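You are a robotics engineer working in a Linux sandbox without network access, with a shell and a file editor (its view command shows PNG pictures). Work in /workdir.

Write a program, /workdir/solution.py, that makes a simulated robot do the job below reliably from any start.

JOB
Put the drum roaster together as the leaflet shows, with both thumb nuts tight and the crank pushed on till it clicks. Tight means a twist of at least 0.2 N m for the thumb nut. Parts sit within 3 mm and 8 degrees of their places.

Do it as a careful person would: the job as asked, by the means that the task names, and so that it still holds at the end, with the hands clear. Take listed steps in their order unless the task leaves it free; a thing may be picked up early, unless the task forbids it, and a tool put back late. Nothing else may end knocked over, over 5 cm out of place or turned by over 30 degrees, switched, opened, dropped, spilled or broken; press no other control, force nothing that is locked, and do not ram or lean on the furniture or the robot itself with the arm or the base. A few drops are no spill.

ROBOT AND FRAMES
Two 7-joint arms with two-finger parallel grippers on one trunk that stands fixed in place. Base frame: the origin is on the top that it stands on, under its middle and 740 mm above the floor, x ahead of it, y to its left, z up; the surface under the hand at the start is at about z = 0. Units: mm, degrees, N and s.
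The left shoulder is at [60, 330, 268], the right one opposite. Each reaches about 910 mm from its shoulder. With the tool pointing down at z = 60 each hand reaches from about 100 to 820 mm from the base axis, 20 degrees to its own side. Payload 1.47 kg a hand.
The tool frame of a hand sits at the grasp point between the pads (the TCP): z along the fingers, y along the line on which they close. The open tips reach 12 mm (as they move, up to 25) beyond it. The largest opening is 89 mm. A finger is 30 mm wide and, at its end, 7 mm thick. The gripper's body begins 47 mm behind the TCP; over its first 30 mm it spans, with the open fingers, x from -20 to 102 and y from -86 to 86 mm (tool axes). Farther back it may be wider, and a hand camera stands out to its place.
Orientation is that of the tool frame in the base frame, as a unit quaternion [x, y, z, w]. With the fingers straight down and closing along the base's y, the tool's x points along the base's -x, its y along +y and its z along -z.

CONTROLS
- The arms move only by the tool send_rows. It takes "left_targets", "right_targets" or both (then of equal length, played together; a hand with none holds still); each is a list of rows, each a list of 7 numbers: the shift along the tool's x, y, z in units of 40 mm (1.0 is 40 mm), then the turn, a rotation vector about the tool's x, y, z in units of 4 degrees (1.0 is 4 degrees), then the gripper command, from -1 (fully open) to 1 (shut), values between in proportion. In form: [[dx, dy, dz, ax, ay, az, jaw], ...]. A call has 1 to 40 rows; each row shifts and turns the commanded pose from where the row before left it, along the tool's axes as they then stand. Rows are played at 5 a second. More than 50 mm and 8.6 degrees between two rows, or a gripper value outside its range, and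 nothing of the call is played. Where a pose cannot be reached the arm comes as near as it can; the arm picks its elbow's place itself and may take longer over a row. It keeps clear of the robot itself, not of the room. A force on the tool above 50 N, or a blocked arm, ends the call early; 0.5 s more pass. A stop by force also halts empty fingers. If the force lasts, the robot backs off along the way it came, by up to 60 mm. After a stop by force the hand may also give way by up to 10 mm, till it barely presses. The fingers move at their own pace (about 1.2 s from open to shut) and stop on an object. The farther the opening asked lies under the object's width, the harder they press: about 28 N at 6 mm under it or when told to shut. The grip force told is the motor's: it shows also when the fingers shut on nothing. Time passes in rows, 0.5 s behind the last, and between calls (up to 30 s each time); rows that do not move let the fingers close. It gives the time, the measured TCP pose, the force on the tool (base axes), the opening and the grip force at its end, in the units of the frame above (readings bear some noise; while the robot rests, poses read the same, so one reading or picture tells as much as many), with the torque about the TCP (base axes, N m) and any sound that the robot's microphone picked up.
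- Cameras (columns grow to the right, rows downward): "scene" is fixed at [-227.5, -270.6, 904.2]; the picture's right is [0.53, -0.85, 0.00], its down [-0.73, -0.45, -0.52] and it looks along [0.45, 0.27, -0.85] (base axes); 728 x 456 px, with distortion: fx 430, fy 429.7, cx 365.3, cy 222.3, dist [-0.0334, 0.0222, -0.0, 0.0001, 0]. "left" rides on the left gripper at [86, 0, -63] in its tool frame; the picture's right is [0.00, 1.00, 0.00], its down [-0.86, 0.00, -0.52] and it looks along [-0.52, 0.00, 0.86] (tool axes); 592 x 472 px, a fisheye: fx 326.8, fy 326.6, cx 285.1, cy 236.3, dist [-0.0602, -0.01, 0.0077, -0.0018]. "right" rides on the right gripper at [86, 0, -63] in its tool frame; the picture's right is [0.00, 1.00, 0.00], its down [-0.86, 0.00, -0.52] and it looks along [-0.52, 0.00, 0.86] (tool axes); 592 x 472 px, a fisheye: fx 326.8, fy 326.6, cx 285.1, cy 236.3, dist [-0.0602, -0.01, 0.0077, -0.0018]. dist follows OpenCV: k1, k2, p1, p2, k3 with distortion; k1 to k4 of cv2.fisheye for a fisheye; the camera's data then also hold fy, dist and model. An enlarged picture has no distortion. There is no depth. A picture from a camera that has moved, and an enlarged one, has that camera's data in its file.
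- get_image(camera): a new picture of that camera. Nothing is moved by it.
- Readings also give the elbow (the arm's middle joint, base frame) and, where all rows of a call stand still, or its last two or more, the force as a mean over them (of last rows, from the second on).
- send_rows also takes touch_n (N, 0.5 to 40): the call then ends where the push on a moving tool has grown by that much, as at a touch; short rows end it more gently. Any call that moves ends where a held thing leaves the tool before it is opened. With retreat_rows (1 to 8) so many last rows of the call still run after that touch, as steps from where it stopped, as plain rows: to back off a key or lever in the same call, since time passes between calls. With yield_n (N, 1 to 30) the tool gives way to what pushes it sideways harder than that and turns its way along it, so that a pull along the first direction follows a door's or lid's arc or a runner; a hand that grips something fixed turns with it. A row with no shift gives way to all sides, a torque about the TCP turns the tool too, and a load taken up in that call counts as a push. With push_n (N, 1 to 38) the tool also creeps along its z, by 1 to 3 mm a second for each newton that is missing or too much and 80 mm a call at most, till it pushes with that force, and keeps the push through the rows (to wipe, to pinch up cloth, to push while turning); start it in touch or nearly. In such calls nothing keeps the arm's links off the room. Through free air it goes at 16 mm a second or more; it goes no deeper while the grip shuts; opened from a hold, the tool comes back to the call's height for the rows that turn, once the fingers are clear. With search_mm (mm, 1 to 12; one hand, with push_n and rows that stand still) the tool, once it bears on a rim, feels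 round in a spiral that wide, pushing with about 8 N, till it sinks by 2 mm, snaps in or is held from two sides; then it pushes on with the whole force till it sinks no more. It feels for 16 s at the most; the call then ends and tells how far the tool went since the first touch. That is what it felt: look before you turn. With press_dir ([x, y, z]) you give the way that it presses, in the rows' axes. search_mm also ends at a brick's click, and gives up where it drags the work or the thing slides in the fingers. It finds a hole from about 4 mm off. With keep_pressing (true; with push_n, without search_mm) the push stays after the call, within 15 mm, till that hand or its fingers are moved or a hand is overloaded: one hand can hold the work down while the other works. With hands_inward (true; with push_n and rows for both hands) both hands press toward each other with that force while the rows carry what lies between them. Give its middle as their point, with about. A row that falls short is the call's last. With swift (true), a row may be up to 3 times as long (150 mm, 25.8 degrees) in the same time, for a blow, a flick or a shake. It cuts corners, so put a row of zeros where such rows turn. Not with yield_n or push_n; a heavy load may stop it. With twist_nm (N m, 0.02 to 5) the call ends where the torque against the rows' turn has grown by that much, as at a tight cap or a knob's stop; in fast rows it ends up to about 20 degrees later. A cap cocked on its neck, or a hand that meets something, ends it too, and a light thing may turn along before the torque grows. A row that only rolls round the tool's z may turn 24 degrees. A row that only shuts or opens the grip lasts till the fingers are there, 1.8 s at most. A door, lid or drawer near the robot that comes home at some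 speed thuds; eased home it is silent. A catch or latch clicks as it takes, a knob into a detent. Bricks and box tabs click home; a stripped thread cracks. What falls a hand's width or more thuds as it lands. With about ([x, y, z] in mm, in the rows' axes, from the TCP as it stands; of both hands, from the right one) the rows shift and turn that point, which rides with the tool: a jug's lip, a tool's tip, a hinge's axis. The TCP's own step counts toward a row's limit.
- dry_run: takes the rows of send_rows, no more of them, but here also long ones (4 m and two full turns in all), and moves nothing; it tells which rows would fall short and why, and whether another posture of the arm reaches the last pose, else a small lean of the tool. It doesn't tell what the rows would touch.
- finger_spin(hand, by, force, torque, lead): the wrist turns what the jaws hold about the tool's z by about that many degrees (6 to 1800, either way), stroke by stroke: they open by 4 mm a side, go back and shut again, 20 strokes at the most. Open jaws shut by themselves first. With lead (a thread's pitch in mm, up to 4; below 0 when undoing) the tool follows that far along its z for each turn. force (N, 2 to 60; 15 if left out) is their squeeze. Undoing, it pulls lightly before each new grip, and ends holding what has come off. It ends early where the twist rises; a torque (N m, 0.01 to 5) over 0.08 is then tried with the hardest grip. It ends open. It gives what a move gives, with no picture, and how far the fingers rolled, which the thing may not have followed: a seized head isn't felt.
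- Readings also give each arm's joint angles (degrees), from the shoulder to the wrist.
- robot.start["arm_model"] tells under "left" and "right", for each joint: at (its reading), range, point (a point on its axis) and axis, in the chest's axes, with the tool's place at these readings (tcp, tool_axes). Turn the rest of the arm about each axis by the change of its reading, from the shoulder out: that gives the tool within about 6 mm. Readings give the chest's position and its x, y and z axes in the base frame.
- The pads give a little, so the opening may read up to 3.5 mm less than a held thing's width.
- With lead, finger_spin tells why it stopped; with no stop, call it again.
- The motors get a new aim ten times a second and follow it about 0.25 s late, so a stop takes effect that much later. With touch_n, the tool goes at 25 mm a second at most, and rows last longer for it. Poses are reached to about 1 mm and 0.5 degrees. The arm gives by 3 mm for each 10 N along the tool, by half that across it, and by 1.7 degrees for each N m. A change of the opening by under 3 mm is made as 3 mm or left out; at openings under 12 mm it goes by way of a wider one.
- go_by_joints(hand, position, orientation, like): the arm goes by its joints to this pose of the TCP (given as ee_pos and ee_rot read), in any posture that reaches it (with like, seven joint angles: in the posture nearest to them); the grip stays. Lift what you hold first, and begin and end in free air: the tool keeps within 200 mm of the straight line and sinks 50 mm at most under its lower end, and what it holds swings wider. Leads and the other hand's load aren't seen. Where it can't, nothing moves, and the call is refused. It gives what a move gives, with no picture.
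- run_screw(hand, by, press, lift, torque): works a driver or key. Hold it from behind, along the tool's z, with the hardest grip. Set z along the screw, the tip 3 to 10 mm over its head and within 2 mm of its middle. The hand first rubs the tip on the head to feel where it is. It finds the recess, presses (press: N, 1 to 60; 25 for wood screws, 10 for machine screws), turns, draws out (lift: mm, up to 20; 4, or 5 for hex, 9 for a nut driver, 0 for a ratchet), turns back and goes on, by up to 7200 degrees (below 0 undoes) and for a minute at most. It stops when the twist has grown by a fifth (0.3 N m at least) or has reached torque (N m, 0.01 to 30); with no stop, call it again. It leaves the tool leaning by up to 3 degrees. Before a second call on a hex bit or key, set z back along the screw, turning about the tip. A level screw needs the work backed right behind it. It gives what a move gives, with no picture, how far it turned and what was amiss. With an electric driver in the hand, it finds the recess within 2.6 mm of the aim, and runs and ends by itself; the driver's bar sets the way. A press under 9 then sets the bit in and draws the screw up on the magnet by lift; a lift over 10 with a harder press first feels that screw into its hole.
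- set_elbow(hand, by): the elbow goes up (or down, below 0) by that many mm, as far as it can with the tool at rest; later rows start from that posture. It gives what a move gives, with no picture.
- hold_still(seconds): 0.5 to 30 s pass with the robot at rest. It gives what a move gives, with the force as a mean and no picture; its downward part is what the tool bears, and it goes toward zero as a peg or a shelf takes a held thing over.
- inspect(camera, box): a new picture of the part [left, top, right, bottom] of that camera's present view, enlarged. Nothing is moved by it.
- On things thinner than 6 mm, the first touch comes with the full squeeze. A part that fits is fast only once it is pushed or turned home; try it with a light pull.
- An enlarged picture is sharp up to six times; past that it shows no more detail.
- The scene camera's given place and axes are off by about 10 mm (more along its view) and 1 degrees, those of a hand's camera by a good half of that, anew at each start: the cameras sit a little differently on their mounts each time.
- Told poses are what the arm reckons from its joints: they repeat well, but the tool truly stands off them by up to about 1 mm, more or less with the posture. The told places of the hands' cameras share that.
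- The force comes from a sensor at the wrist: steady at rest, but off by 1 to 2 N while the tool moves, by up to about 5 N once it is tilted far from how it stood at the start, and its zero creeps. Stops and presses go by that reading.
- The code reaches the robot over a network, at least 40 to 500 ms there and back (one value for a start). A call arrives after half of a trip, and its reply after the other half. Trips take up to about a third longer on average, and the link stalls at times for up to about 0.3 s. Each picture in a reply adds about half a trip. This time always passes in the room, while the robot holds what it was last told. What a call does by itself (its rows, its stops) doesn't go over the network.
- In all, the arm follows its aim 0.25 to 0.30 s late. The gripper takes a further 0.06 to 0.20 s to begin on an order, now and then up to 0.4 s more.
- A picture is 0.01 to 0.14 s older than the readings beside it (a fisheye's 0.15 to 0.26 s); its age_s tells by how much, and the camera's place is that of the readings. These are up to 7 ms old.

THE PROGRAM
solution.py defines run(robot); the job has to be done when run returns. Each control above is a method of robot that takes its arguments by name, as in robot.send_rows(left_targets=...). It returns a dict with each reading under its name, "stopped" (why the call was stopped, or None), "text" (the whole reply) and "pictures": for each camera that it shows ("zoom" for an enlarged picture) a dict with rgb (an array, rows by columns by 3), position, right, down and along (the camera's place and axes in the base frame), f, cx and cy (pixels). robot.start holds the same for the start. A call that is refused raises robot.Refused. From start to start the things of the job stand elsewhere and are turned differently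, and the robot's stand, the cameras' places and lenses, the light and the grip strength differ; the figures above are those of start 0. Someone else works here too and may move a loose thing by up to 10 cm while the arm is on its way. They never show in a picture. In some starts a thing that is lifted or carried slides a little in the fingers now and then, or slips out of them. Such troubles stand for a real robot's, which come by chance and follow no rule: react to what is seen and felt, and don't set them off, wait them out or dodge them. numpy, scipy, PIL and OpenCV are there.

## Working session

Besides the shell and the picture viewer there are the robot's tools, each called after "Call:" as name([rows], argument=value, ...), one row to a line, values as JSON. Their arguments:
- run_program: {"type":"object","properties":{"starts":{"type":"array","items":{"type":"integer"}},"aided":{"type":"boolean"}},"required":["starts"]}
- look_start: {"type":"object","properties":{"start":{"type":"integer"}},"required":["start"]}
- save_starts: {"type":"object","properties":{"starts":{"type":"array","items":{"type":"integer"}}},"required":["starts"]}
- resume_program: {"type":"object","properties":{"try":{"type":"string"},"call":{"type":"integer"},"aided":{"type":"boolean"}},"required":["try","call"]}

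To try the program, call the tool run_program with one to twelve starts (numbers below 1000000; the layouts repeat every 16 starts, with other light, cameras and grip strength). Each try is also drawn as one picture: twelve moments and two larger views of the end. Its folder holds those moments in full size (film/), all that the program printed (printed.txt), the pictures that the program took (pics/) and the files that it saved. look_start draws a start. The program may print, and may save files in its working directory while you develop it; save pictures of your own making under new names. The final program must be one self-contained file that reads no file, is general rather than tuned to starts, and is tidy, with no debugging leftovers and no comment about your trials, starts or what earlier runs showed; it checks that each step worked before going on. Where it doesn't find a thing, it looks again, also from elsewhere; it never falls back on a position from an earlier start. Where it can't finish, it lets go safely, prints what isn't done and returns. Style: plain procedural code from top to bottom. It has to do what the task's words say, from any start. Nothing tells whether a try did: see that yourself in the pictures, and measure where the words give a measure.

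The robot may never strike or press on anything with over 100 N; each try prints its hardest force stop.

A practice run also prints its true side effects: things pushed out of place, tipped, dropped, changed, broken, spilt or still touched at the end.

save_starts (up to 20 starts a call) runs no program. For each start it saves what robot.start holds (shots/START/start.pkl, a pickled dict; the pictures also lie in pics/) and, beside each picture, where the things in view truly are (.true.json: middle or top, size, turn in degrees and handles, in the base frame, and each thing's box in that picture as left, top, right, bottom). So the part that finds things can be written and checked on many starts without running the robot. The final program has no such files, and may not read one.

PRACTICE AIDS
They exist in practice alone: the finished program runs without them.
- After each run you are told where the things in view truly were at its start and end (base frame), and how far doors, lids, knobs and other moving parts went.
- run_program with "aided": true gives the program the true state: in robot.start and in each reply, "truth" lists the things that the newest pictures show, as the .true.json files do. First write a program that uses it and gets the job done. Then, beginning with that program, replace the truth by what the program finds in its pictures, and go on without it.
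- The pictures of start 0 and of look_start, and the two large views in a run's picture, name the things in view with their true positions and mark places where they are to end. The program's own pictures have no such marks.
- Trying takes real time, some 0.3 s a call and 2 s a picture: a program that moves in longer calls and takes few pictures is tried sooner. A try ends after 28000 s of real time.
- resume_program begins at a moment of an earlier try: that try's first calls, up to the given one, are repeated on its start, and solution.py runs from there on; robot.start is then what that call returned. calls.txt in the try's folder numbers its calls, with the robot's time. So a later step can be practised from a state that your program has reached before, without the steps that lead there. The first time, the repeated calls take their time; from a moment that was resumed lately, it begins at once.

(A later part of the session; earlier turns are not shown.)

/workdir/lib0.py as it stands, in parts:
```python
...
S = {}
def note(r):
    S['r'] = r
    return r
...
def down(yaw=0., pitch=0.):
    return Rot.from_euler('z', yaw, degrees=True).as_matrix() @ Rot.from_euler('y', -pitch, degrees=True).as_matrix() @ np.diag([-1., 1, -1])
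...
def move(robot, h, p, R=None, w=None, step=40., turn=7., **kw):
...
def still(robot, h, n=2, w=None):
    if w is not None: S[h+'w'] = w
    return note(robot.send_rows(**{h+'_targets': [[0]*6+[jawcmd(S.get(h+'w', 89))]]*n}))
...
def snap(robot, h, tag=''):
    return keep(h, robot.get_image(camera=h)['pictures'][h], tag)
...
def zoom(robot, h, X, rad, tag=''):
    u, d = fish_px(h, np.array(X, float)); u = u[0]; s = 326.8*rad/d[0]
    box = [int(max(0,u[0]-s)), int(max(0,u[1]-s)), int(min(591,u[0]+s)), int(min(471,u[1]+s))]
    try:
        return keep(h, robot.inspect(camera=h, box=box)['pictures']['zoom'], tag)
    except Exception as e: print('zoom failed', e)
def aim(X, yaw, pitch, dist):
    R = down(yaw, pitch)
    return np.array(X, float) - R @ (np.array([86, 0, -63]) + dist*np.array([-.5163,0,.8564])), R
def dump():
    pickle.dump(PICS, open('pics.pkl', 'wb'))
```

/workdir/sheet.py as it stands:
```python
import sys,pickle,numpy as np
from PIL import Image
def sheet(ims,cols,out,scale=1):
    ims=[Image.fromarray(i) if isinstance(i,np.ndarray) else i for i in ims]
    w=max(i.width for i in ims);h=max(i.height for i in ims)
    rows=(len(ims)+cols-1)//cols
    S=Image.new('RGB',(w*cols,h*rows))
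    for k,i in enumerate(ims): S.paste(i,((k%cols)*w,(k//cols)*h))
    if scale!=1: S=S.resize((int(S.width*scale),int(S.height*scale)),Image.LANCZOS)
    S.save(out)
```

View /workdir/v/a.png

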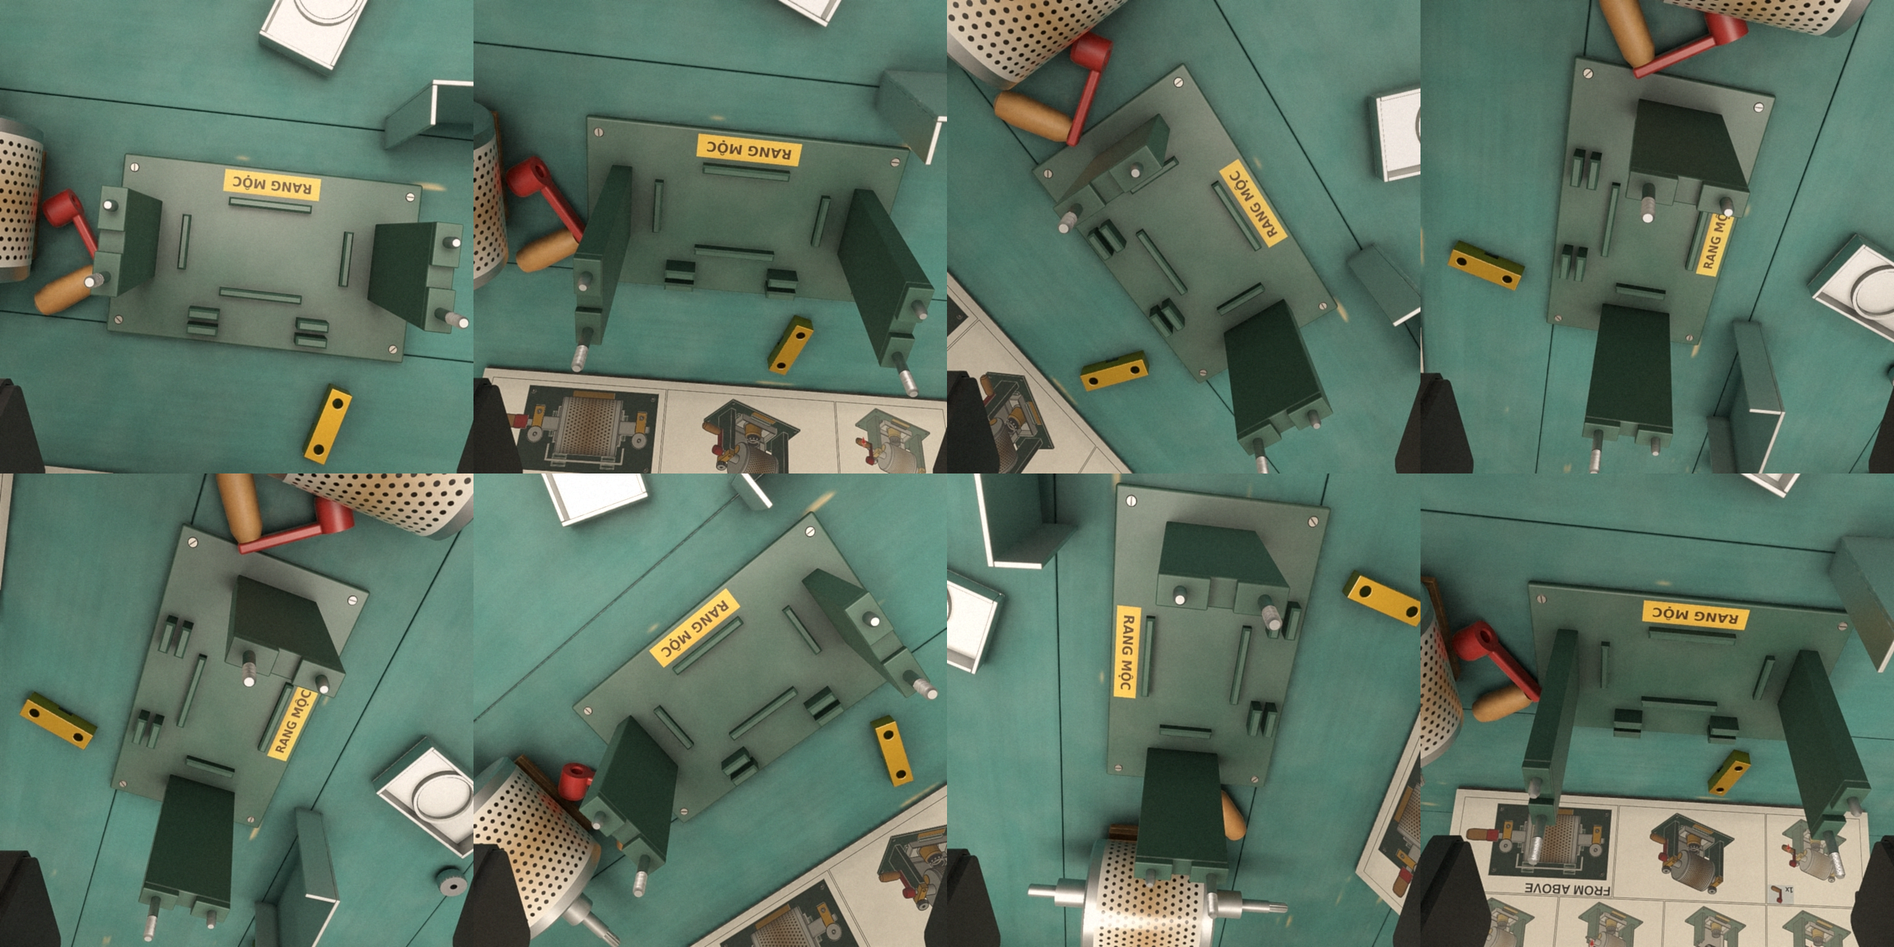

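```bash
cd /workdir; cat > geo.py <<'E'
import numpy as np, cv2, pickle
from scipy.spatial.transform import Rotation as Rot
from scipy.optimize import least_squares
from PIL import Image
from sheet import sheet
np.set_printoptions(precision=2, suppress=True, linewidth=160)
def camT(pic, cal=np.zeros(6)):
    R=np.array([pic['right'],pic['down'],pic['along']],float).T
    u,_,vt=np.linalg.svd(R); R=u@vt
    return np.array(pic['position'],float)+R@cal[:3], R@Rot.from_rotvec(np.radians(cal[3:])).as_matrix()
def proj(pic, X, PR):
    c=(np.asarray(X,float)-PR[0])@PR[1]
    if pic.get('model')=='fisheye':
        k=pic['dist']; r=np.hypot(c[...,0],c[...,1])+1e-9; t=np.arctan2(r,c[...,2])
        td=t*(1+k[0]*t**2+k[1]*t**4+k[2]*t**6+k[3]*t**8)
        return c[...,:2]*(td/r)[...,None]*[pic['f'],pic['fy']]+[pic['cx'],pic['cy']]
    return c[...,:2]/np.maximum(c[...,2:],1e-3)*pic['f']+[pic['cx'],pic['cy']]
def rays(pic,u,PR):
    u=np.asarray(u,float)
    if pic.get('model')=='fisheye':
        k=pic['dist']; a=(u-[pic['cx'],pic['cy']])/[pic['f'],pic['fy']]; td=np.linalg.norm(a,axis=-1)+1e-9; t=td.copy()
        for _ in range(8): t=td/(1+k[0]*t**2+k[1]*t**4+k[2]*t**6+k[3]*t**8)
        d=np.concatenate([a*(np.sin(t)/td)[...,None],np.cos(t)[...,None]],-1)
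    else:
        a=(u-[pic['cx'],pic['cy']])/pic['f']; d=np.concatenate([a,np.ones(a.shape[:-1]+(1,))],-1); d/=np.linalg.norm(d,axis=-1,keepdims=True)
    return d@PR[1].T
def onplane(pic,u,PR,z):
    d=rays(pic,u,PR); return PR[0]+d*((z-PR[0][2])/d[...,2])[...,None]
def ortho(pic,PR,O,A,B,ar,br,res,grid=10):
    a=np.arange(ar[0],ar[1],res); b=np.arange(br[1],br[0],-res)
    X=np.array(O,float)+a[None,:,None]*np.array(A,float)+b[:,None,None]*np.array(B,float)
    u=proj(pic,X,PR).astype(np.float32)
    im=cv2.remap(pic['rgb'],u[...,0],u[...,1],cv2.INTER_CUBIC)
    if grid:
        ov=im.copy()
        for g in np.arange(np.ceil(ar[0]/grid)*grid,ar[1],grid):
            x=int(round((g-ar[0])/res)); cv2.line(ov,(x,0),(x,im.shape[0]),(255,0,255),1)
        for g in np.arange(np.ceil(br[0]/grid)*grid,br[1],grid):
            y=int(round((br[1]-g)/res)); cv2.line(ov,(0,y),(im.shape[1],y),(255,0,255),1)
        im=cv2.addWeighted(im,.75,ov,.25,0)
        for g in np.arange(np.ceil(ar[0]/grid)*grid,ar[1],grid):
            cv2.putText(im,'%g'%g,(int((g-ar[0])/res)-8,10),0,.35,(255,255,0),1)
        for g in np.arange(np.ceil(br[0]/grid)*grid,br[1],grid):
            cv2.putText(im,'%g'%g,(0,int((br[1]-g)/res)+4),0,.35,(255,255,0),1)
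    return im
def sift_cal(P):
    s=cv2.SIFT_create(contrastThreshold=0.015)
    F=[s.detectAndCompute(cv2.cvtColor(p['rgb'],cv2.COLOR_RGB2GRAY),None) for p in P]
    M=[]
    for i in range(len(P)):
        for j in range(i):
            if np.linalg.norm(P[i]['position']-P[j]['position'])<30: continue
            m=[a for a,b in cv2.BFMatcher().knnMatch(F[i][1],F[j][1],k=2) if a.distance<.6*b.distance]
            if len(m)<4: continue
            ui=np.array([F[i][0][a.queryIdx].pt for a in m]); uj=np.array([F[j][0][a.trainIdx].pt for a in m])
            M.append((i,j,ui,uj))
    def res(c,M):
        T=[camT(p,c) for p in P]; o=[]
        for i,j,ui,uj in M:
            n=np.cross(rays(P[i],ui,T[i]),rays(P[j],uj,T[j])); n/=np.linalg.norm(n,axis=1,keepdims=True)
            o.append(n@(T[i][0]-T[j][0]))
        return np.concatenate(o)
    c=least_squares(res,np.zeros(6),args=(M,),loss='cauchy',f_scale=2).x
    c=least_squares(res,c,args=(M,),loss='cauchy',f_scale=.4).x
    r=res(c,M); print('cal',c,len(r),np.median(abs(r)))
    return c
E
python3 -c "
from geo import *
P=pickle.load(open('runs/003_start0/pics.pkl','rb'))
for p in P[0:47:5]:
    c,R=camT(p); print((c-p['p'])@p['R'], (R.T@p['R']).ravel()*100, p['f'])
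print([round(p['f']) for p in P[:10]])
c=sift_cal([p for p in P[:40] if 'model' not in p])
"
```

```text
[ 84.85  -1.46 -62.04] [ -0.04 100.     0.06 -85.63  -0.   -51.65 -51.65  -0.07  85.63] 326.8
[ 84.82  -1.53 -62.24] [ -0.01 100.     0.11 -85.63   0.05 -51.65 -51.65  -0.1   85.63] 326.8
[ 84.92  -1.55 -61.89] [ -0.   100.     0.11 -85.65   0.05 -51.61 -51.61  -0.09  85.65] 326.8
[ 84.96  -1.68 -61.7 ] [  0.07 100.    -0.12 -85.62   0.   -51.67 -51.67   0.14  85.62] 326.8
[ 85.14  -1.36 -61.88] [  0.06 100.    -0.06 -85.66   0.02 -51.6  -51.6    0.08  85.66] 326.8
[ 85.11  -1.33 -61.59] [  0.07 100.     0.08 -85.55   0.1  -51.78 -51.78  -0.03  85.55] 326.8
[ 84.94  -1.61 -62.06] [  0.01 100.     0.   -85.56   0.01 -51.76 -51.76  -0.    85.56] 326.8
[ 84.86  -1.38 -61.77] [  0.04 100.     0.04 -85.64   0.06 -51.64 -51.64  -0.01  85.64] 326.8
[ 84.92  -1.18 -61.91] [ -0.04 100.     0.14 -85.62   0.04 -51.66 -51.66  -0.14  85.62] 326.8
[ 84.78  -1.3  -62.08] [ -0.06 100.     0.13 -85.63   0.01 -51.64 -51.64  -0.14  85.63] 326.8
[327, 656, 1377, 2002, 1369, 327, 653, 1386, 1960, 1386]
cal [  0.55   1.13 317.07  -3.55   1.63 -41.22] 10952 1.527026521118429
```

```bash
cd /workdir; python3 - <<'E'
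import re
s=open('geo.py').read()
s=s.replace("""            n=np.cross(rays(P[i],ui,T[i]),rays(P[j],uj,T[j])); n/=np.linalg.norm(n,axis=1,keepdims=True)
            o.append(n@(T[i][0]-T[j][0]))
        return np.concatenate(o)
    c=least_squares(res,np.zeros(6),args=(M,),loss='cauchy',f_scale=2).x
""","""            o.append(one(i,j,ui,uj,T))
        return np.concatenate(o)
    def one(i,j,ui,uj,T):
        b=T[i][0]-T[j][0]; a,c=rays(P[i],ui,T[i]),rays(P[j],uj,T[j])
        n1=np.cross(b,a); n2=np.cross(b,c)
        return 300*(n1*c).sum(1)/np.sqrt((n1**2).sum(1)+(n2**2).sum(1))
    T=[camT(p) for p in P]
    M=[(i,j,ui[k],uj[k]) for i,j,ui,uj in M for k in [abs(one(i,j,ui,uj,T))<10] if k.sum()>3]
    c=least_squares(res,np.zeros(6),args=(M,),loss='cauchy',f_scale=2,bounds=(-15,15)).x
""")
open('geo.py','w').write(s)
E
python3 -c "
from geo import *
P=pickle.load(open('runs/003_start0/pics.pkl','rb'))
c=sift_cal([p for p in P[:40] if 'model' not in p])
c=sift_cal([p for p in P[:40] if 'model' in p])
"
```

```text
cal [ -1.21  -3.93 -16.93   0.45   0.    -0.16] 6302 0.1954233511066581
cal [ -2.23  -3.61 -21.48   0.41   0.23  -0.36] 2352 0.22864978018156037
```

```bash
cd /workdir; python3 - <<'E'
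s=open('geo.py').read()
s=s.replace("""    r=res(c,M); print('cal',c,len(r),np.median(abs(r)))
    return c
""","""    def tri(i,j,ui,uj,T):
        a,c=rays(P[i],ui,T[i]),rays(P[j],uj,T[j]); b=T[j][0]-T[i][0]
        n=np.cross(a,c); t=(np.cross(b,c)*n).sum(1)/(n*n).sum(1)
        return T[i][0]+a*t[:,None]
    T=[camT(p,c) for p in P]
    Z=[];M0=[]
    for i,j,ui,uj in M:
        X=tri(i,j,ui,uj,T); col=P[i]['rgb'][ui[:,1].astype(int),ui[:,0].astype(int)].astype(int)
        k=(abs(one(i,j,ui,uj,T))<.7)&(X[:,2]<25)&(np.linalg.norm(T[i][0]-T[j][0])>80)
        Z+=list(X[k,2])
        M0.append((i,j,ui[k],uj[k],X[k,2]))
    h,e=np.histogram(Z,np.arange(-30,25,1.)); print([(a,b) for a,b in zip(e.astype(int).tolist(),h.tolist()) if b>3])
    lo=np.percentile(Z,4); print('low',lo)
    M0=[(i,j,ui[k],uj[k]) for i,j,ui,uj,z in M0 for k in [abs(z-lo-.5)<1.5] if k.any()]
    def res2(c):
        T=[camT(p,c) for p in P]
        return np.concatenate([res(c,M)]+[tri(*m,T)[:,2] for m in M0])
    c=least_squares(res2,c,loss='soft_l1',f_scale=.5).x
    r=res(c,M); print('cal',c,len(r),np.median(abs(r)))
    return c
""")
open('geo.py','w').write(s)
E
python3 -c "
from geo import *
P=pickle.load(open('runs/003_start0/pics.pkl','rb'))
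c=sift_cal([p for p in P[:40] if 'model' not in p])
sheet([ortho(P[i],camT(P[i],c),[0,0,4],[0,-1,0],[1,0,0],(-130,170),(260,440),.33,20) for i in (1,6,16,31)],2,'v/a.png')
"
```

```text
[(-30, 4), (-9, 10), (-7, 9), (-6, 14), (-5, 18), (-4, 11), (-3, 14), (-2, 106), (-1, 95), (0, 734), (1, 2103), (2, 927), (3, 408), (4, 36), (5, 11), (6, 17), (7, 12), (8, 17), (9, 7), (10, 16), (11, 7), (12, 11), (13, 22), (14, 17), (15, 8), (16, 9), (17, 4), (18, 4), (21, 4), (22, 4), (23, 5)]
low -1.1323924889553836
cal [ -0.58  -2.67 -16.98   0.65  -0.11   0.03] 6302 0.21064335426103728
```

View /workdir/v/a.png

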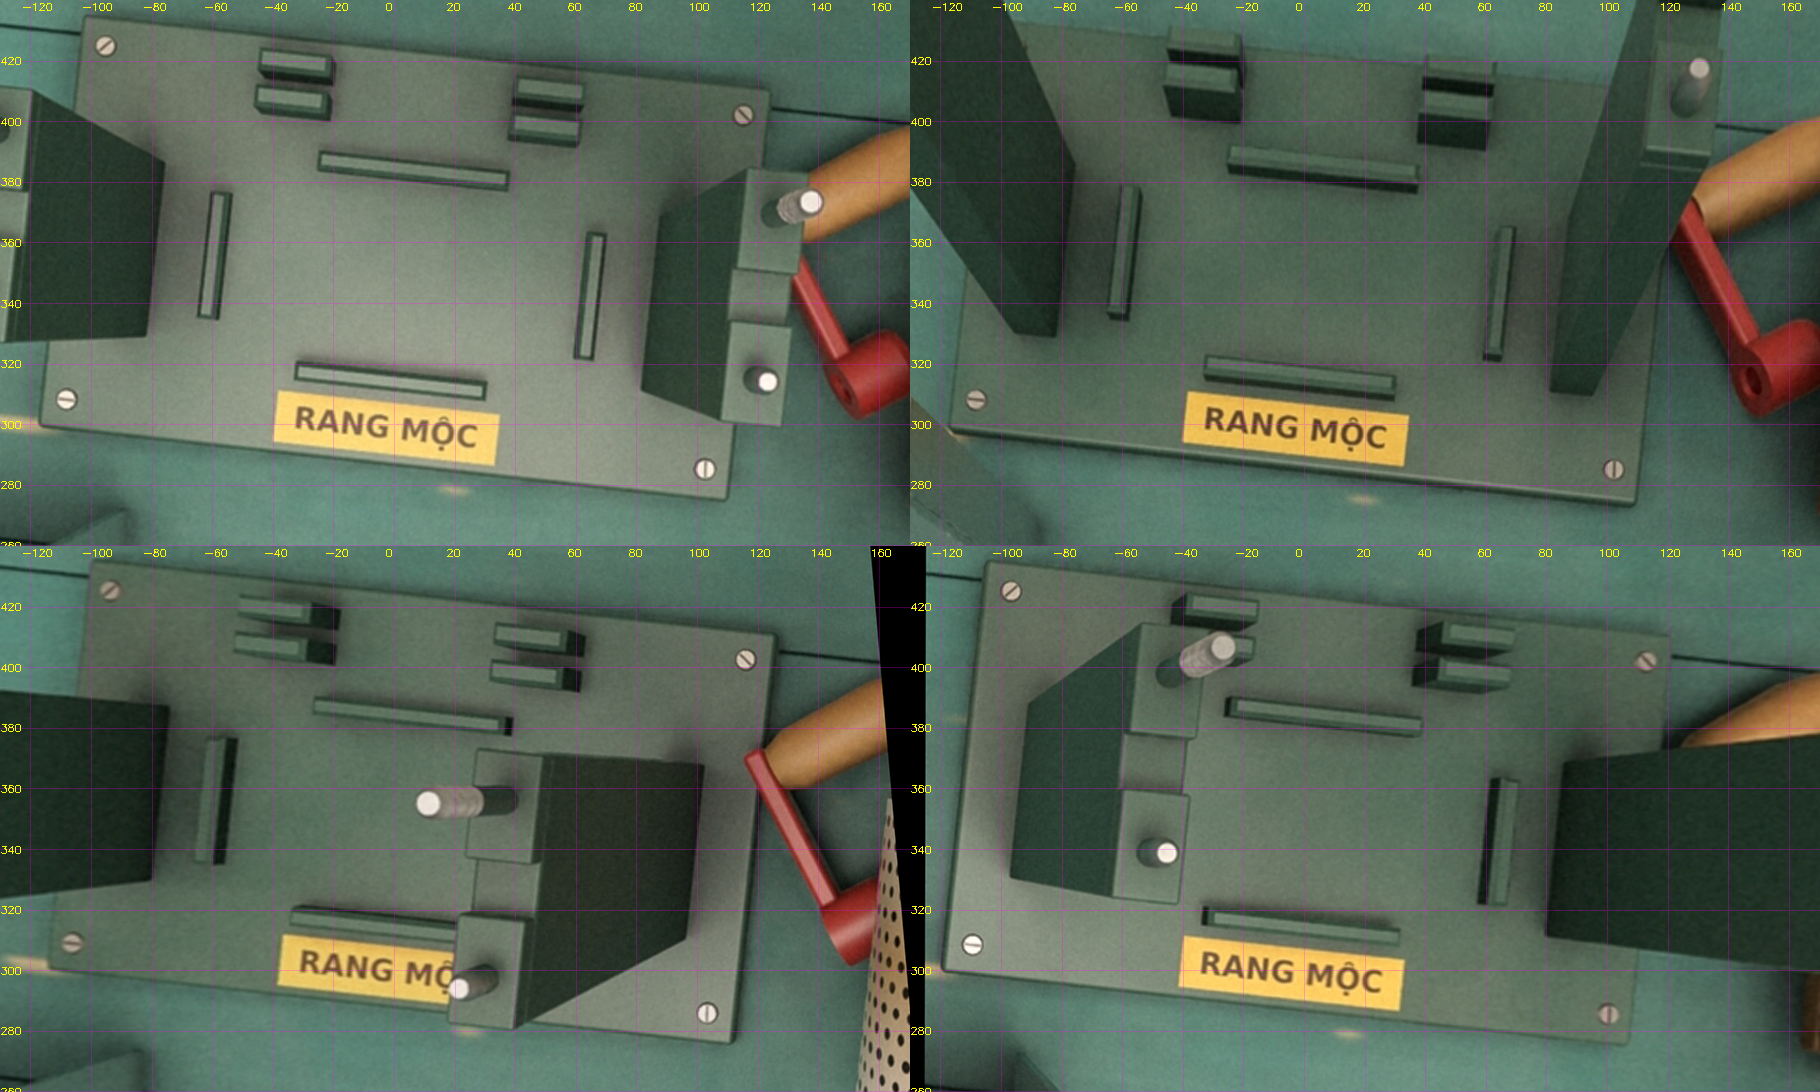

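```bash
cd /workdir; cat >> lib0.py <<'E'
def rodr(v): return cv2.Rodrigues(np.asarray(v, float))[0]
def fk(h, q):
    m = S['model'][h]; R = np.eye(3); t = np.array([0, 0, 268.]); pts = []; axs = []
    for a, p, d in zip(np.array(m['axis']), np.array(m['point']), np.radians(np.array(q) - m['at'])):
        pts.append(R @ p + t); axs.append(R @ a)
        Q = rodr(a*d); t = t + R @ (p - Q @ p); R = R @ Q
    return R @ m['tcp'] + t, R @ np.array(m['tool_axes']).T, np.array(pts), np.array(axs)
def ik(h, p, R, j3=0.):
    sg = 1 if h == 'right' else -1
    w = p - 150*R[:,2]; az = np.degrees(np.arctan2(w[1] + sg*330, w[0] - 60))
    yaw = np.degrees(np.arctan2(-R[0,1], R[1,1]))
    q = np.array([sg*az - j3, -10, j3, 110, 0, 80, (sg*(az - yaw)) % 360 - 180])
    for it in range(40):
        P, Q, pts, axs = fk(h, q)
        e = np.r_[p - P, 200*Rot.from_matrix(R @ Q.T).as_rotvec()]
        if np.linalg.norm(e) < .05: break
        J = np.c_[np.cross(axs, P - pts), 200*axs].T; J[:,2] = 0
        d = np.degrees(J.T @ np.linalg.solve(J @ J.T + 100*np.eye(6), e))
        q = q + d*min(1, 25/abs(d).max())
    q[6] = (q[6] + 180) % 360 - 180
    lim = np.array(S['model'][h]['range'])
    return q if np.linalg.norm(e) < 1 and (q > lim[:,0] + 3).all() and (q < lim[:,1] - 3).all() else None
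def goj(robot, h, p, R):
    q = ik(h, np.array(p, float), R)
    if q is None: print('no ik', p); return None
    try:
        r = note(robot.go_by_joints(hand=h, position=list(map(float, p)), orientation=list(Rot.from_matrix(R).as_quat()), like=list(q)))
    except robot.Refused as e:
        print('refused', e); return None
    print(h, 'goj', np.round(p), r[h+'_ee_pos'], np.round(q), r[h+'_joint angles'], r['time'], r['stopped'])
    return r
E
cat > ex.py <<'E'
def run(robot):
    note(robot.start); S['model']=robot.start['arm_model']
    T={t['name']:np.array(t['centre']) for t in robot.start['truth']}
    def views(h, name, C, rad, L):
        for yaw,pitch,d in L:
            p,R=aim(C,yaw,pitch,d)
            if goj(robot,h,p,R) is None: continue
            still(robot,h)
            snap(robot,h,name); zoom(robot,h,C,rad,name)
    goj(robot,'left',[250,400,350],down(60))
    h='right'
    views(h,'crank',T['roaster crank'],55,[(-30,-30,240),(-90,0,250),(-150,10,260),(90,0,250),(150,0,260)])
    views(h,'drum',T['roasting drum'],120,[(-20,-30,290),(-90,-30,290),(-90,0,280),(-180,0,300),(90,0,280),(0,10,280)])
    p,R=aim(T['roasting drum']+[95,0,0],-90,-20,230); goj(robot,h,p,R); still(robot,h); zoom(robot,h,T['roasting drum']+[95,0,0],45,'tip')
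    p,R=aim(T['roasting drum']+[100,0,0],170,20,260); goj(robot,h,p,R); still(robot,h); zoom(robot,h,T['roasting drum']+[100,0,0],60,'tip')
    views(h,'ring',T['flame ring'],30,[(0,-30,260),(-30,10,260)])
    goj(robot,h,[300,-350,350],down(-60))
    h='left'
    views(h,'pan',T['chaff pan'],70,[(20,-30,250),(110,0,250),(200,0,250)])
    views(h,'burner',T['spirit burner'],36,[(20,-30,250),(90,10,250),(45,0,250)])
    views(h,'nut',np.array([354,219,7.]),25,[(20,-30,200),(90,15,220)])
    views(h,'cap',np.array([450,115,7.]),36,[(20,-30,260),(30,15,260)])
    views(h,'screen',T['wind screen'],90,[(20,-30,300),(54,0,280),(10,0,280)])
    goj(robot,h,[330,330,200],down(90))
    move(robot,h,[330,330,60])
    for w in (89,70,60,45,30,16,0):
        still(robot,h,7,w)
        snap(robot,h,'finger')
        move(robot,h,[330,330,30])
        r=move(robot,h,[330,330,5],step=1,touch_n=3)
        r=still(robot,h,3); print('TIP',w,r[h+'_grip_width'],r[h+'_ee_pos'],r[h+'_wrist_force'])
        move(robot,h,[330,330,60])
    dump()
E
cat lib0.py ex.py > solution.py
```

```text
(no output)
```

Call:
run_program(starts=[12], aided=true)

```text
start 12: the program ran to its end; ended at 178 s after 156 calls; force stops 0; side effects: none; picture: runs/004_start12/film.png
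truly, at the start (base frame, mm): chaff pan middle [223.0, 122.0, 9.0], turned 20.0 degrees; spirit burner middle [389.0, 130.0, 21.0], turned -115.0 degrees; flame ring middle [224.0, 38.0, 9.0], turned 85.0 degrees; wind screen middle [535.0, 266.0, 48.0], turned -126.0 degrees; roasting drum middle [397.0, -231.0, 52.0], turned -92.0 degrees; bearing cap middle [490.0, 24.0, 7.0], turned -83.0 degrees; bearing cap middle [450.0, 115.0, 7.0], turned 19.0 degrees; thumb nut middle [354.0, 219.0, 7.0], turned -14.0 degrees; thumb nut middle [227.0, 272.0, 7.0], turned -175.0 degrees; roaster crank middle [471.0, -333.0, 11.0], turned 178.0 degrees; wooden crank grip middle [279.0, 437.0, 19.0], turned -90.0 degrees; mill crank middle [401.0, 436.0, 15.0], turned 0.0 degrees; leaflet middle [643.0, -51.0, 133.0], turned -90.0 degrees; burr spindle middle [450.0, 541.0, 67.0], turned -90.0 degrees; drum rest middle [388.0, -231.0, 6.0], turned -92.0 degrees; grounds drawer middle [306.0, 532.0, 22.0], turned -90.0 degrees
truly, at the end (base frame, mm): chaff pan middle [223.0, 122.0, 9.0], turned 20.0 degrees; spirit burner middle [389.0, 130.0, 21.0], turned -115.0 degrees; flame ring middle [224.0, 38.0, 9.0], turned 85.0 degrees; wind screen middle [535.0, 266.0, 48.0], turned -126.0 degrees; roasting drum middle [397.0, -231.0, 52.0], turned -92.0 degrees; bearing cap middle [490.0, 24.0, 7.0], turned -83.0 degrees; bearing cap middle [450.0, 115.0, 7.0], turned 19.0 degrees; thumb nut middle [354.0, 219.0, 7.0], turned -14.0 degrees; thumb nut middle [227.0, 272.0, 7.0], turned -175.0 degrees; roaster crank middle [471.0, -333.0, 11.0], turned 178.0 degrees; wooden crank grip middle [279.0, 437.0, 19.0], turned -90.0 degrees; mill crank middle [401.0, 436.0,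 15.0], turned 0.0 degrees; grounds drawer middle [306.0, 532.0, 22.0], turned -90.0 degrees; burr spindle middle [450.0, 541.0, 67.0], turned -90.0 degrees; drilled block middle [450.0, 541.0, 10.0], turned -90.0 degrees; drum rest middle [388.0, -231.0, 6.0], turned -92.0 degrees
, -19.7, -2.7, 169.1, -1.7, 30.3, -89.1]
left to [330 330  30] at [330.1 330.   29.9] rot err 0.11 F [0.2, -0.2, -0.1] w 44.9 J [2.8, -11.2, -3.3, 169.3, -1.2, 21.9, -89.4]
stopped stopped in row 8 (left hand): the force on the tool changed by as much as was asked; the commanded pose now lies on the row's line, as far along as the tool got
left to [330 330   5] at [330.2 330.1  23.6] rot err 0.00 F [-0.5, -0.3, 0.1] w 44.9 J [2.9, -9.4, -3.4, 169.3, -1.1, 20.0, -89.4]
TIP 45 44.9 [330.2, 330.1, 23.6] [-0.6, -0.2, 0.4]
left to [330 330  60] at [329.3 330.1  59.7] rot err 0.00 F [-0.3, -0.3, -0.2] w 44.9 J [2.6, -19.5, -3.2, 168.9, -1.8, 30.4, -89.0]
left to [330 330  30] at [331.  329.9  30.2] rot err 0.11 F [0.0, -0.7, 0.2] w 30.0 J [3.1, -11.1, -3.6, 169.2, -1.3, 22.0, -89.2]
stopped stopped in row 7 (left hand): the force on the tool changed by as much as was asked; the commanded pose now lies on the row's line, as far along as the tool got
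left to [330 330   5] at [330.7 330.3  25. ] rot err 0.11 F [0.0, 0.0, 0.0] w 30.0 J [3.1, -9.8, -3.7, 169.3, -1.3, 20.4, -89.3]
TIP 30 30.0 [330.7, 330.3, 25.0] [0.0, -0.2, -0.1]
left to [330 330  60] at [329.1 329.7  60.2] rot err 0.20 F [-0.1, -0.4, -0.2] w 30.0 J [2.8, -19.6, -3.5, 168.9, -2.0, 30.5, -88.8]
left to [330 330  30] at [330.4 329.4  29.8] rot err 0.16 F [-0.5, -0.3, -0.3] w 15.8 J [3.4, -11.2, -3.9, 169.3, -1.5, 21.8, -89.1]
stopped stopped in row 7 (left hand): the force on the tool changed by as much as was asked; the commanded pose now lies on the row's line, as far along as the tool got
left to [330 330   5] at [330.8 329.6  25.4] rot err 0.16 F [-0.2, -0.4, 0.2] w 15.8 J [3.4, -9.9, -4.0, 169.4, -1.5, 20.4, -89.1]
TIP 16 15.8 [330.8, 329.6, 25.4] [-0.2, -0.4, 0.2]
left to [330 330  60] at [329.1 330.2  60.1] rot err 0.20 F [-0.2, 0.1, -0.8] w 15.8 J [3.0, -19.7, -3.8, 169.0, -2.2, 30.5, -88.7]
left to [330 330  30] at [330.5 329.5  30.3] rot err 0.16 F [-0.8, -0.8, -0.4] w 0.0 J [3.4, -11.2, -3.9, 169.3, -2.1, 21.9, -88.4]
stopped stopped in row 8 (left hand): the force on the tool changed by as much as was asked; the commanded pose now lies on the row's line, as far along as the tool got
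left to [330 330   5] at [330.5 329.6  24.3] rot err 0.16 F [-0.6, -0.3, -0.1] w 0.0 J [3.5, -9.6, -4.0, 169.3, -2.0, 20.1, -88.6]
TIP 0 0.0 [330.4, 329.6, 24.3] [-0.3, -0.5, -0.1]
left to [330 330  60] at [329.3 329.6  60.1] rot err 0.00 F [-0.7, -0.7, -0.6] w 0.0 J [3.3, -19.7, -3.8, 168.9, -2.6, 30.5, -88.1]
```

```bash
cd /workdir; grep -E "goj|TIP|no ik|refus|fail" runs/004_start12/printed.txt | cut -c1-200; python3 -c "
from sheet import *
P=pickle.load(open('runs/004_start12/pics.pkl','rb'))
Z=[(i,p['tag']) for i,p in enumerate(P) if 'model' not in p]
print(Z)
sheet([p['rgb'] for p in P if 'model' not in p and p['tag'] in ('crank','drum','tip')],4,'v/a.png',0.8)
sheet([p['rgb'] for p in P if 'model' not in p and p['tag'] not in ('crank','drum','tip')],5,'v/b.png',0.65)
"
```

```text
left goj [250 400 350] [249.8, 400.1, 349.9] [ -20.  -54.    0.  138.    0.   96. -140.] [-21.2, -53.8, 0.4, 137.7, 0.4, 96.3, -140.8] 1.9 None
right goj [ 504. -352.  153.] [504.7, -351.0, 153.4] [  -9.   22.    0.  100.   11.   86. -162.] [-8.1, 22.0, -0.4, 100.1, 10.8, 86.1, -161.9] 4.4 None
right goj [ 471. -290.  162.] [470.6, -289.5, 161.9] [  6.  -6.   0. 135.   0.  51. -84.] [4.5, -5.8, 1.1, 135.0, 0.1, 50.9, -84.7] 8.9 None
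right goj [ 536. -295.  160.] [536.3, -295.1, 159.8] [  6.  12.   0. 112.  -4.  65. -22.] [5.8, 12.5, 0.2, 111.5, -4.4, 65.3, -21.9] 12.2 None
right goj [ 471. -376.  162.] [471.0, -376.4, 162.3] [ -6.  -6.   0. 135.   0.  51.  84.] [-7.3, -5.9, 0.8, 135.0, 0.3, 50.7, 83.2] 16.7 None
right goj [ 513. -357.  171.] [513.2, -356.4, 170.2] [ -3.   1.   0. 126.   0.  53.  27.] [-4.3, 1.0, 0.9, 125.7, 0.0, 53.5, 26.7] 20.0 None
right goj [ 432. -244.  244.] [432.2, -244.1, 244.6] [   5.    5.    0.  108.   12.   95. -157.] [-3.6, 4.8, 8.9, 108.2, 11.6, 94.3, -156.5] 25.8 None
right goj [ 397. -268.  244.] [396.9, -268.9, 244.8] [  -8.  -24.    0.  141.   32.   71. -111.] [-9.4, -24.3, 1.1, 141.0, 31.8, 71.0, -111.0] 28.9 None
right goj [ 397. -172.  229.] [396.6, -171.6, 229.1] [ 25. -19.   0. 136.   0.  63. -65.] [24.7, -18.7, 0.4, 135.8, 0.1, 62.9, -64.8] 32.0 None
right goj [ 466. -231.  246.] [466.4, -231.0, 246.1] [ 14. -10.   0. 125.   0.  65.  14.] [9.8, -10.2, 3.6, 124.8, 1.0, 65.6, 13.1] 35.7 None
right goj [ 397. -290.  229.] [396.8, -289.8, 228.6] [  7. -25.   0. 141.   0.  64.  97.] [5.3, -25.8, 1.4, 141.6, 0.7, 63.9, 96.2] 39.5 None
right goj [ 309. -231.  216.] [309.0, -230.7, 215.4] [  25.  -51.    0.  161.   -5.   61. -153.] [26.2, -51.0, -1.3, 161.3, -5.8, 60.7, -152.2] 46.5 None
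right goj [ 492. -246.  189.] [492.0, -246.3, 188.6] [   2.   -3.    0.  129.   24.   56. -102.] [4.4, -3.3, -2.1, 129.1, 24.1, 56.0, -101.7] 49.8 None
right goj [ 595. -248.  186.] [595.7, -248.1, 186.8] [ 6. 33.  0. 77.  5. 89. 15.] [6.9, 32.2, -0.9, 77.8, 5.8, 88.9, 15.1] 54.2 None
right goj [262.  38. 171.] [261.9, 37.8, 171.5] [  49.    9.    0.  116.   23.   76. -140.] [46.4, 8.8, 3.1, 116.6, 22.6, 76.1, -140.2] 59.8 None
right goj [159.  76. 158.] [158.5, 75.7, 158.0] [ 81.  -2.   0. 131. -11.  55. -62.] [64.3, -2.2, 16.2, 131.2, -10.7, 55.0, -63.3] 63.5 None
right goj [ 300 -350  350] [299.7, -351.1, 349.8] [  -5.  -46.    0.  134.    0.   92. -125.] [-4.6, -46.3, -0.2, 134.5, -0.1, 91.8, -124.7] 67.1 None
left goj [259. 135. 161.] [258.4, 134.5, 161.2] [  27.  -16.    0.  146.   23.   73. -144.] [27.4, -16.5, -0.1, 146.0, 22.6, 73.2, -143.7] 68.9 None
left goj [238.  82. 160.] [237.8, 81.4, 160.2] [ 54. -28.   0. 155.   0.  53. -16.] [53.4, -27.8, 1.0, 154.9, 0.6, 52.9, -16.0] 73.6 None
left goj [263. 137. 160.] [263.6, 137.1, 160.1] [ 44. -34.   0. 159.   0.  55.  64.] [41.6, -34.1, 1.8, 159.1, 1.3, 54.9, 62.4] 77.3 None
left goj [425. 143. 173.] [425.4, 143.5, 173.8] [  17.   11.    0.  113.   18.   81. -149.] [15.9, 10.6, 1.2, 113.2, 17.7, 81.2, -149.7] 83.6 None
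left goj [389.  61. 162.] [388.8, 60.7, 162.8] [ 43.   1.   0. 126.  -8.  60. -43.] [34.2, 1.0, 8.6, 126.1, -8.5, 59.9, -42.4] 87.8 None
left goj [359. 100. 172.] [358.9, 99.6, 172.0] [ 38. -14.   0. 141.   0.  53. -97.] [34.5, -13.7, 3.1, 141.1, 0.8, 52.5, -97.8] 91.0 None
left goj [391. 232. 109.] [391.5, 232.5, 109.5] [   8.    7.    0.  129.   14.   72. -160.] [7.3, 7.5, 0.4, 128.5, 14.4, 71.6, -160.3] 94.4 None
left goj [354. 160. 121.] [354.2, 159.8, 121.1] [ 37.  -9.   0. 145. -15.  54. -43.] [32.1, -8.6, 4.7, 144.4, -13.9, 54.2, -44.2] 98.8 None
left goj [486. 128. 169.] [486.0, 127.5, 169.7] [  17.   22.    0.   97.   17.   85. -149.] [15.2, 22.4, 1.7, 97.4, 16.9, 85.0, -148.3] 103.1 None
left goj [374.  71. 149.] [374.1, 70.7, 149.0] [ 46.  -8.   0. 141. -21.  45. -90.] [44.7, -7.6, 0.9, 140.7, -20.5, 45.1, -90.0] 106.4 None
left goj [570. 279. 250.] [569.8, 278.9, 250.4] [   0.   34.    0.   65.   11.  108. -159.] [-0.4, 34.1, 1.3, 65.7, 10.1, 108.2, -158.2] 110.0 None
left goj [501. 219. 225.] [500.0, 218.1, 225.1] [  14.   -3.    0.  120.   -0.   62. -112.] [13.4, -2.7, 0.9, 120.5, -0.1, 62.1, -111.7] 113.3 None
left goj [477. 256. 225.] [477.0, 255.9, 224.6] [  10.   -8.    0.  127.   -0.   62. -160.] [13.2, -8.6, -3.0, 126.9, -0.4, 61.4, -159.7] 116.4 None
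left goj [330 330 200] [329.6, 330.0, 199.7] [ -0. -40.   0. 156.   0.  64. -90.] [0.6, -40.3, -0.6, 156.1, -0.3, 64.0, -89.9] 120.0 None
TIP 89 88.8 [330.6, 330.1, 12.4] [-0.4, -0.6, -0.2]
TIP 70 70.0 [330.7, 330.2, 19.0] [0.0, -0.1, 0.1]
TIP 60 60.1 [330.0, 329.7, 21.3] [0.0, -0.3, 0.6]
TIP 45 44.9 [330.2, 330.1, 23.6] [-0.6, -0.2, 0.4]
TIP 30 30.0 [330.7, 330.3, 25.0] [0.0, -0.2, -0.1]
TIP 16 15.8 [330.8, 329.6, 25.4] [-0.2, -0.4, 0.2]
TIP 0 0.0 [330.4, 329.6, 24.3] [-0.3, -0.5, -0.1]
[(1, 'crank'), (3, 'crank'), (5, 'crank'), (7, 'crank'), (9, 'crank'), (11, 'drum'), (13, 'drum'), (15, 'drum'), (17, 'drum'), (19, 'drum'), (21, 'drum'), (22, 'tip'), (23, 'tip'), (25, 'ring'), (27, 'ring'), (29, 'pan'), (31, 'pan'), (33, 'pan'), (35, 'burner'), (37, 'burner'), (39, 'burner'), (41, 'nut'), (43, 'nut'), (45, 'cap'), (47, 'cap'), (49, 'screen'), (51, 'screen'), (53, 'screen')]
```

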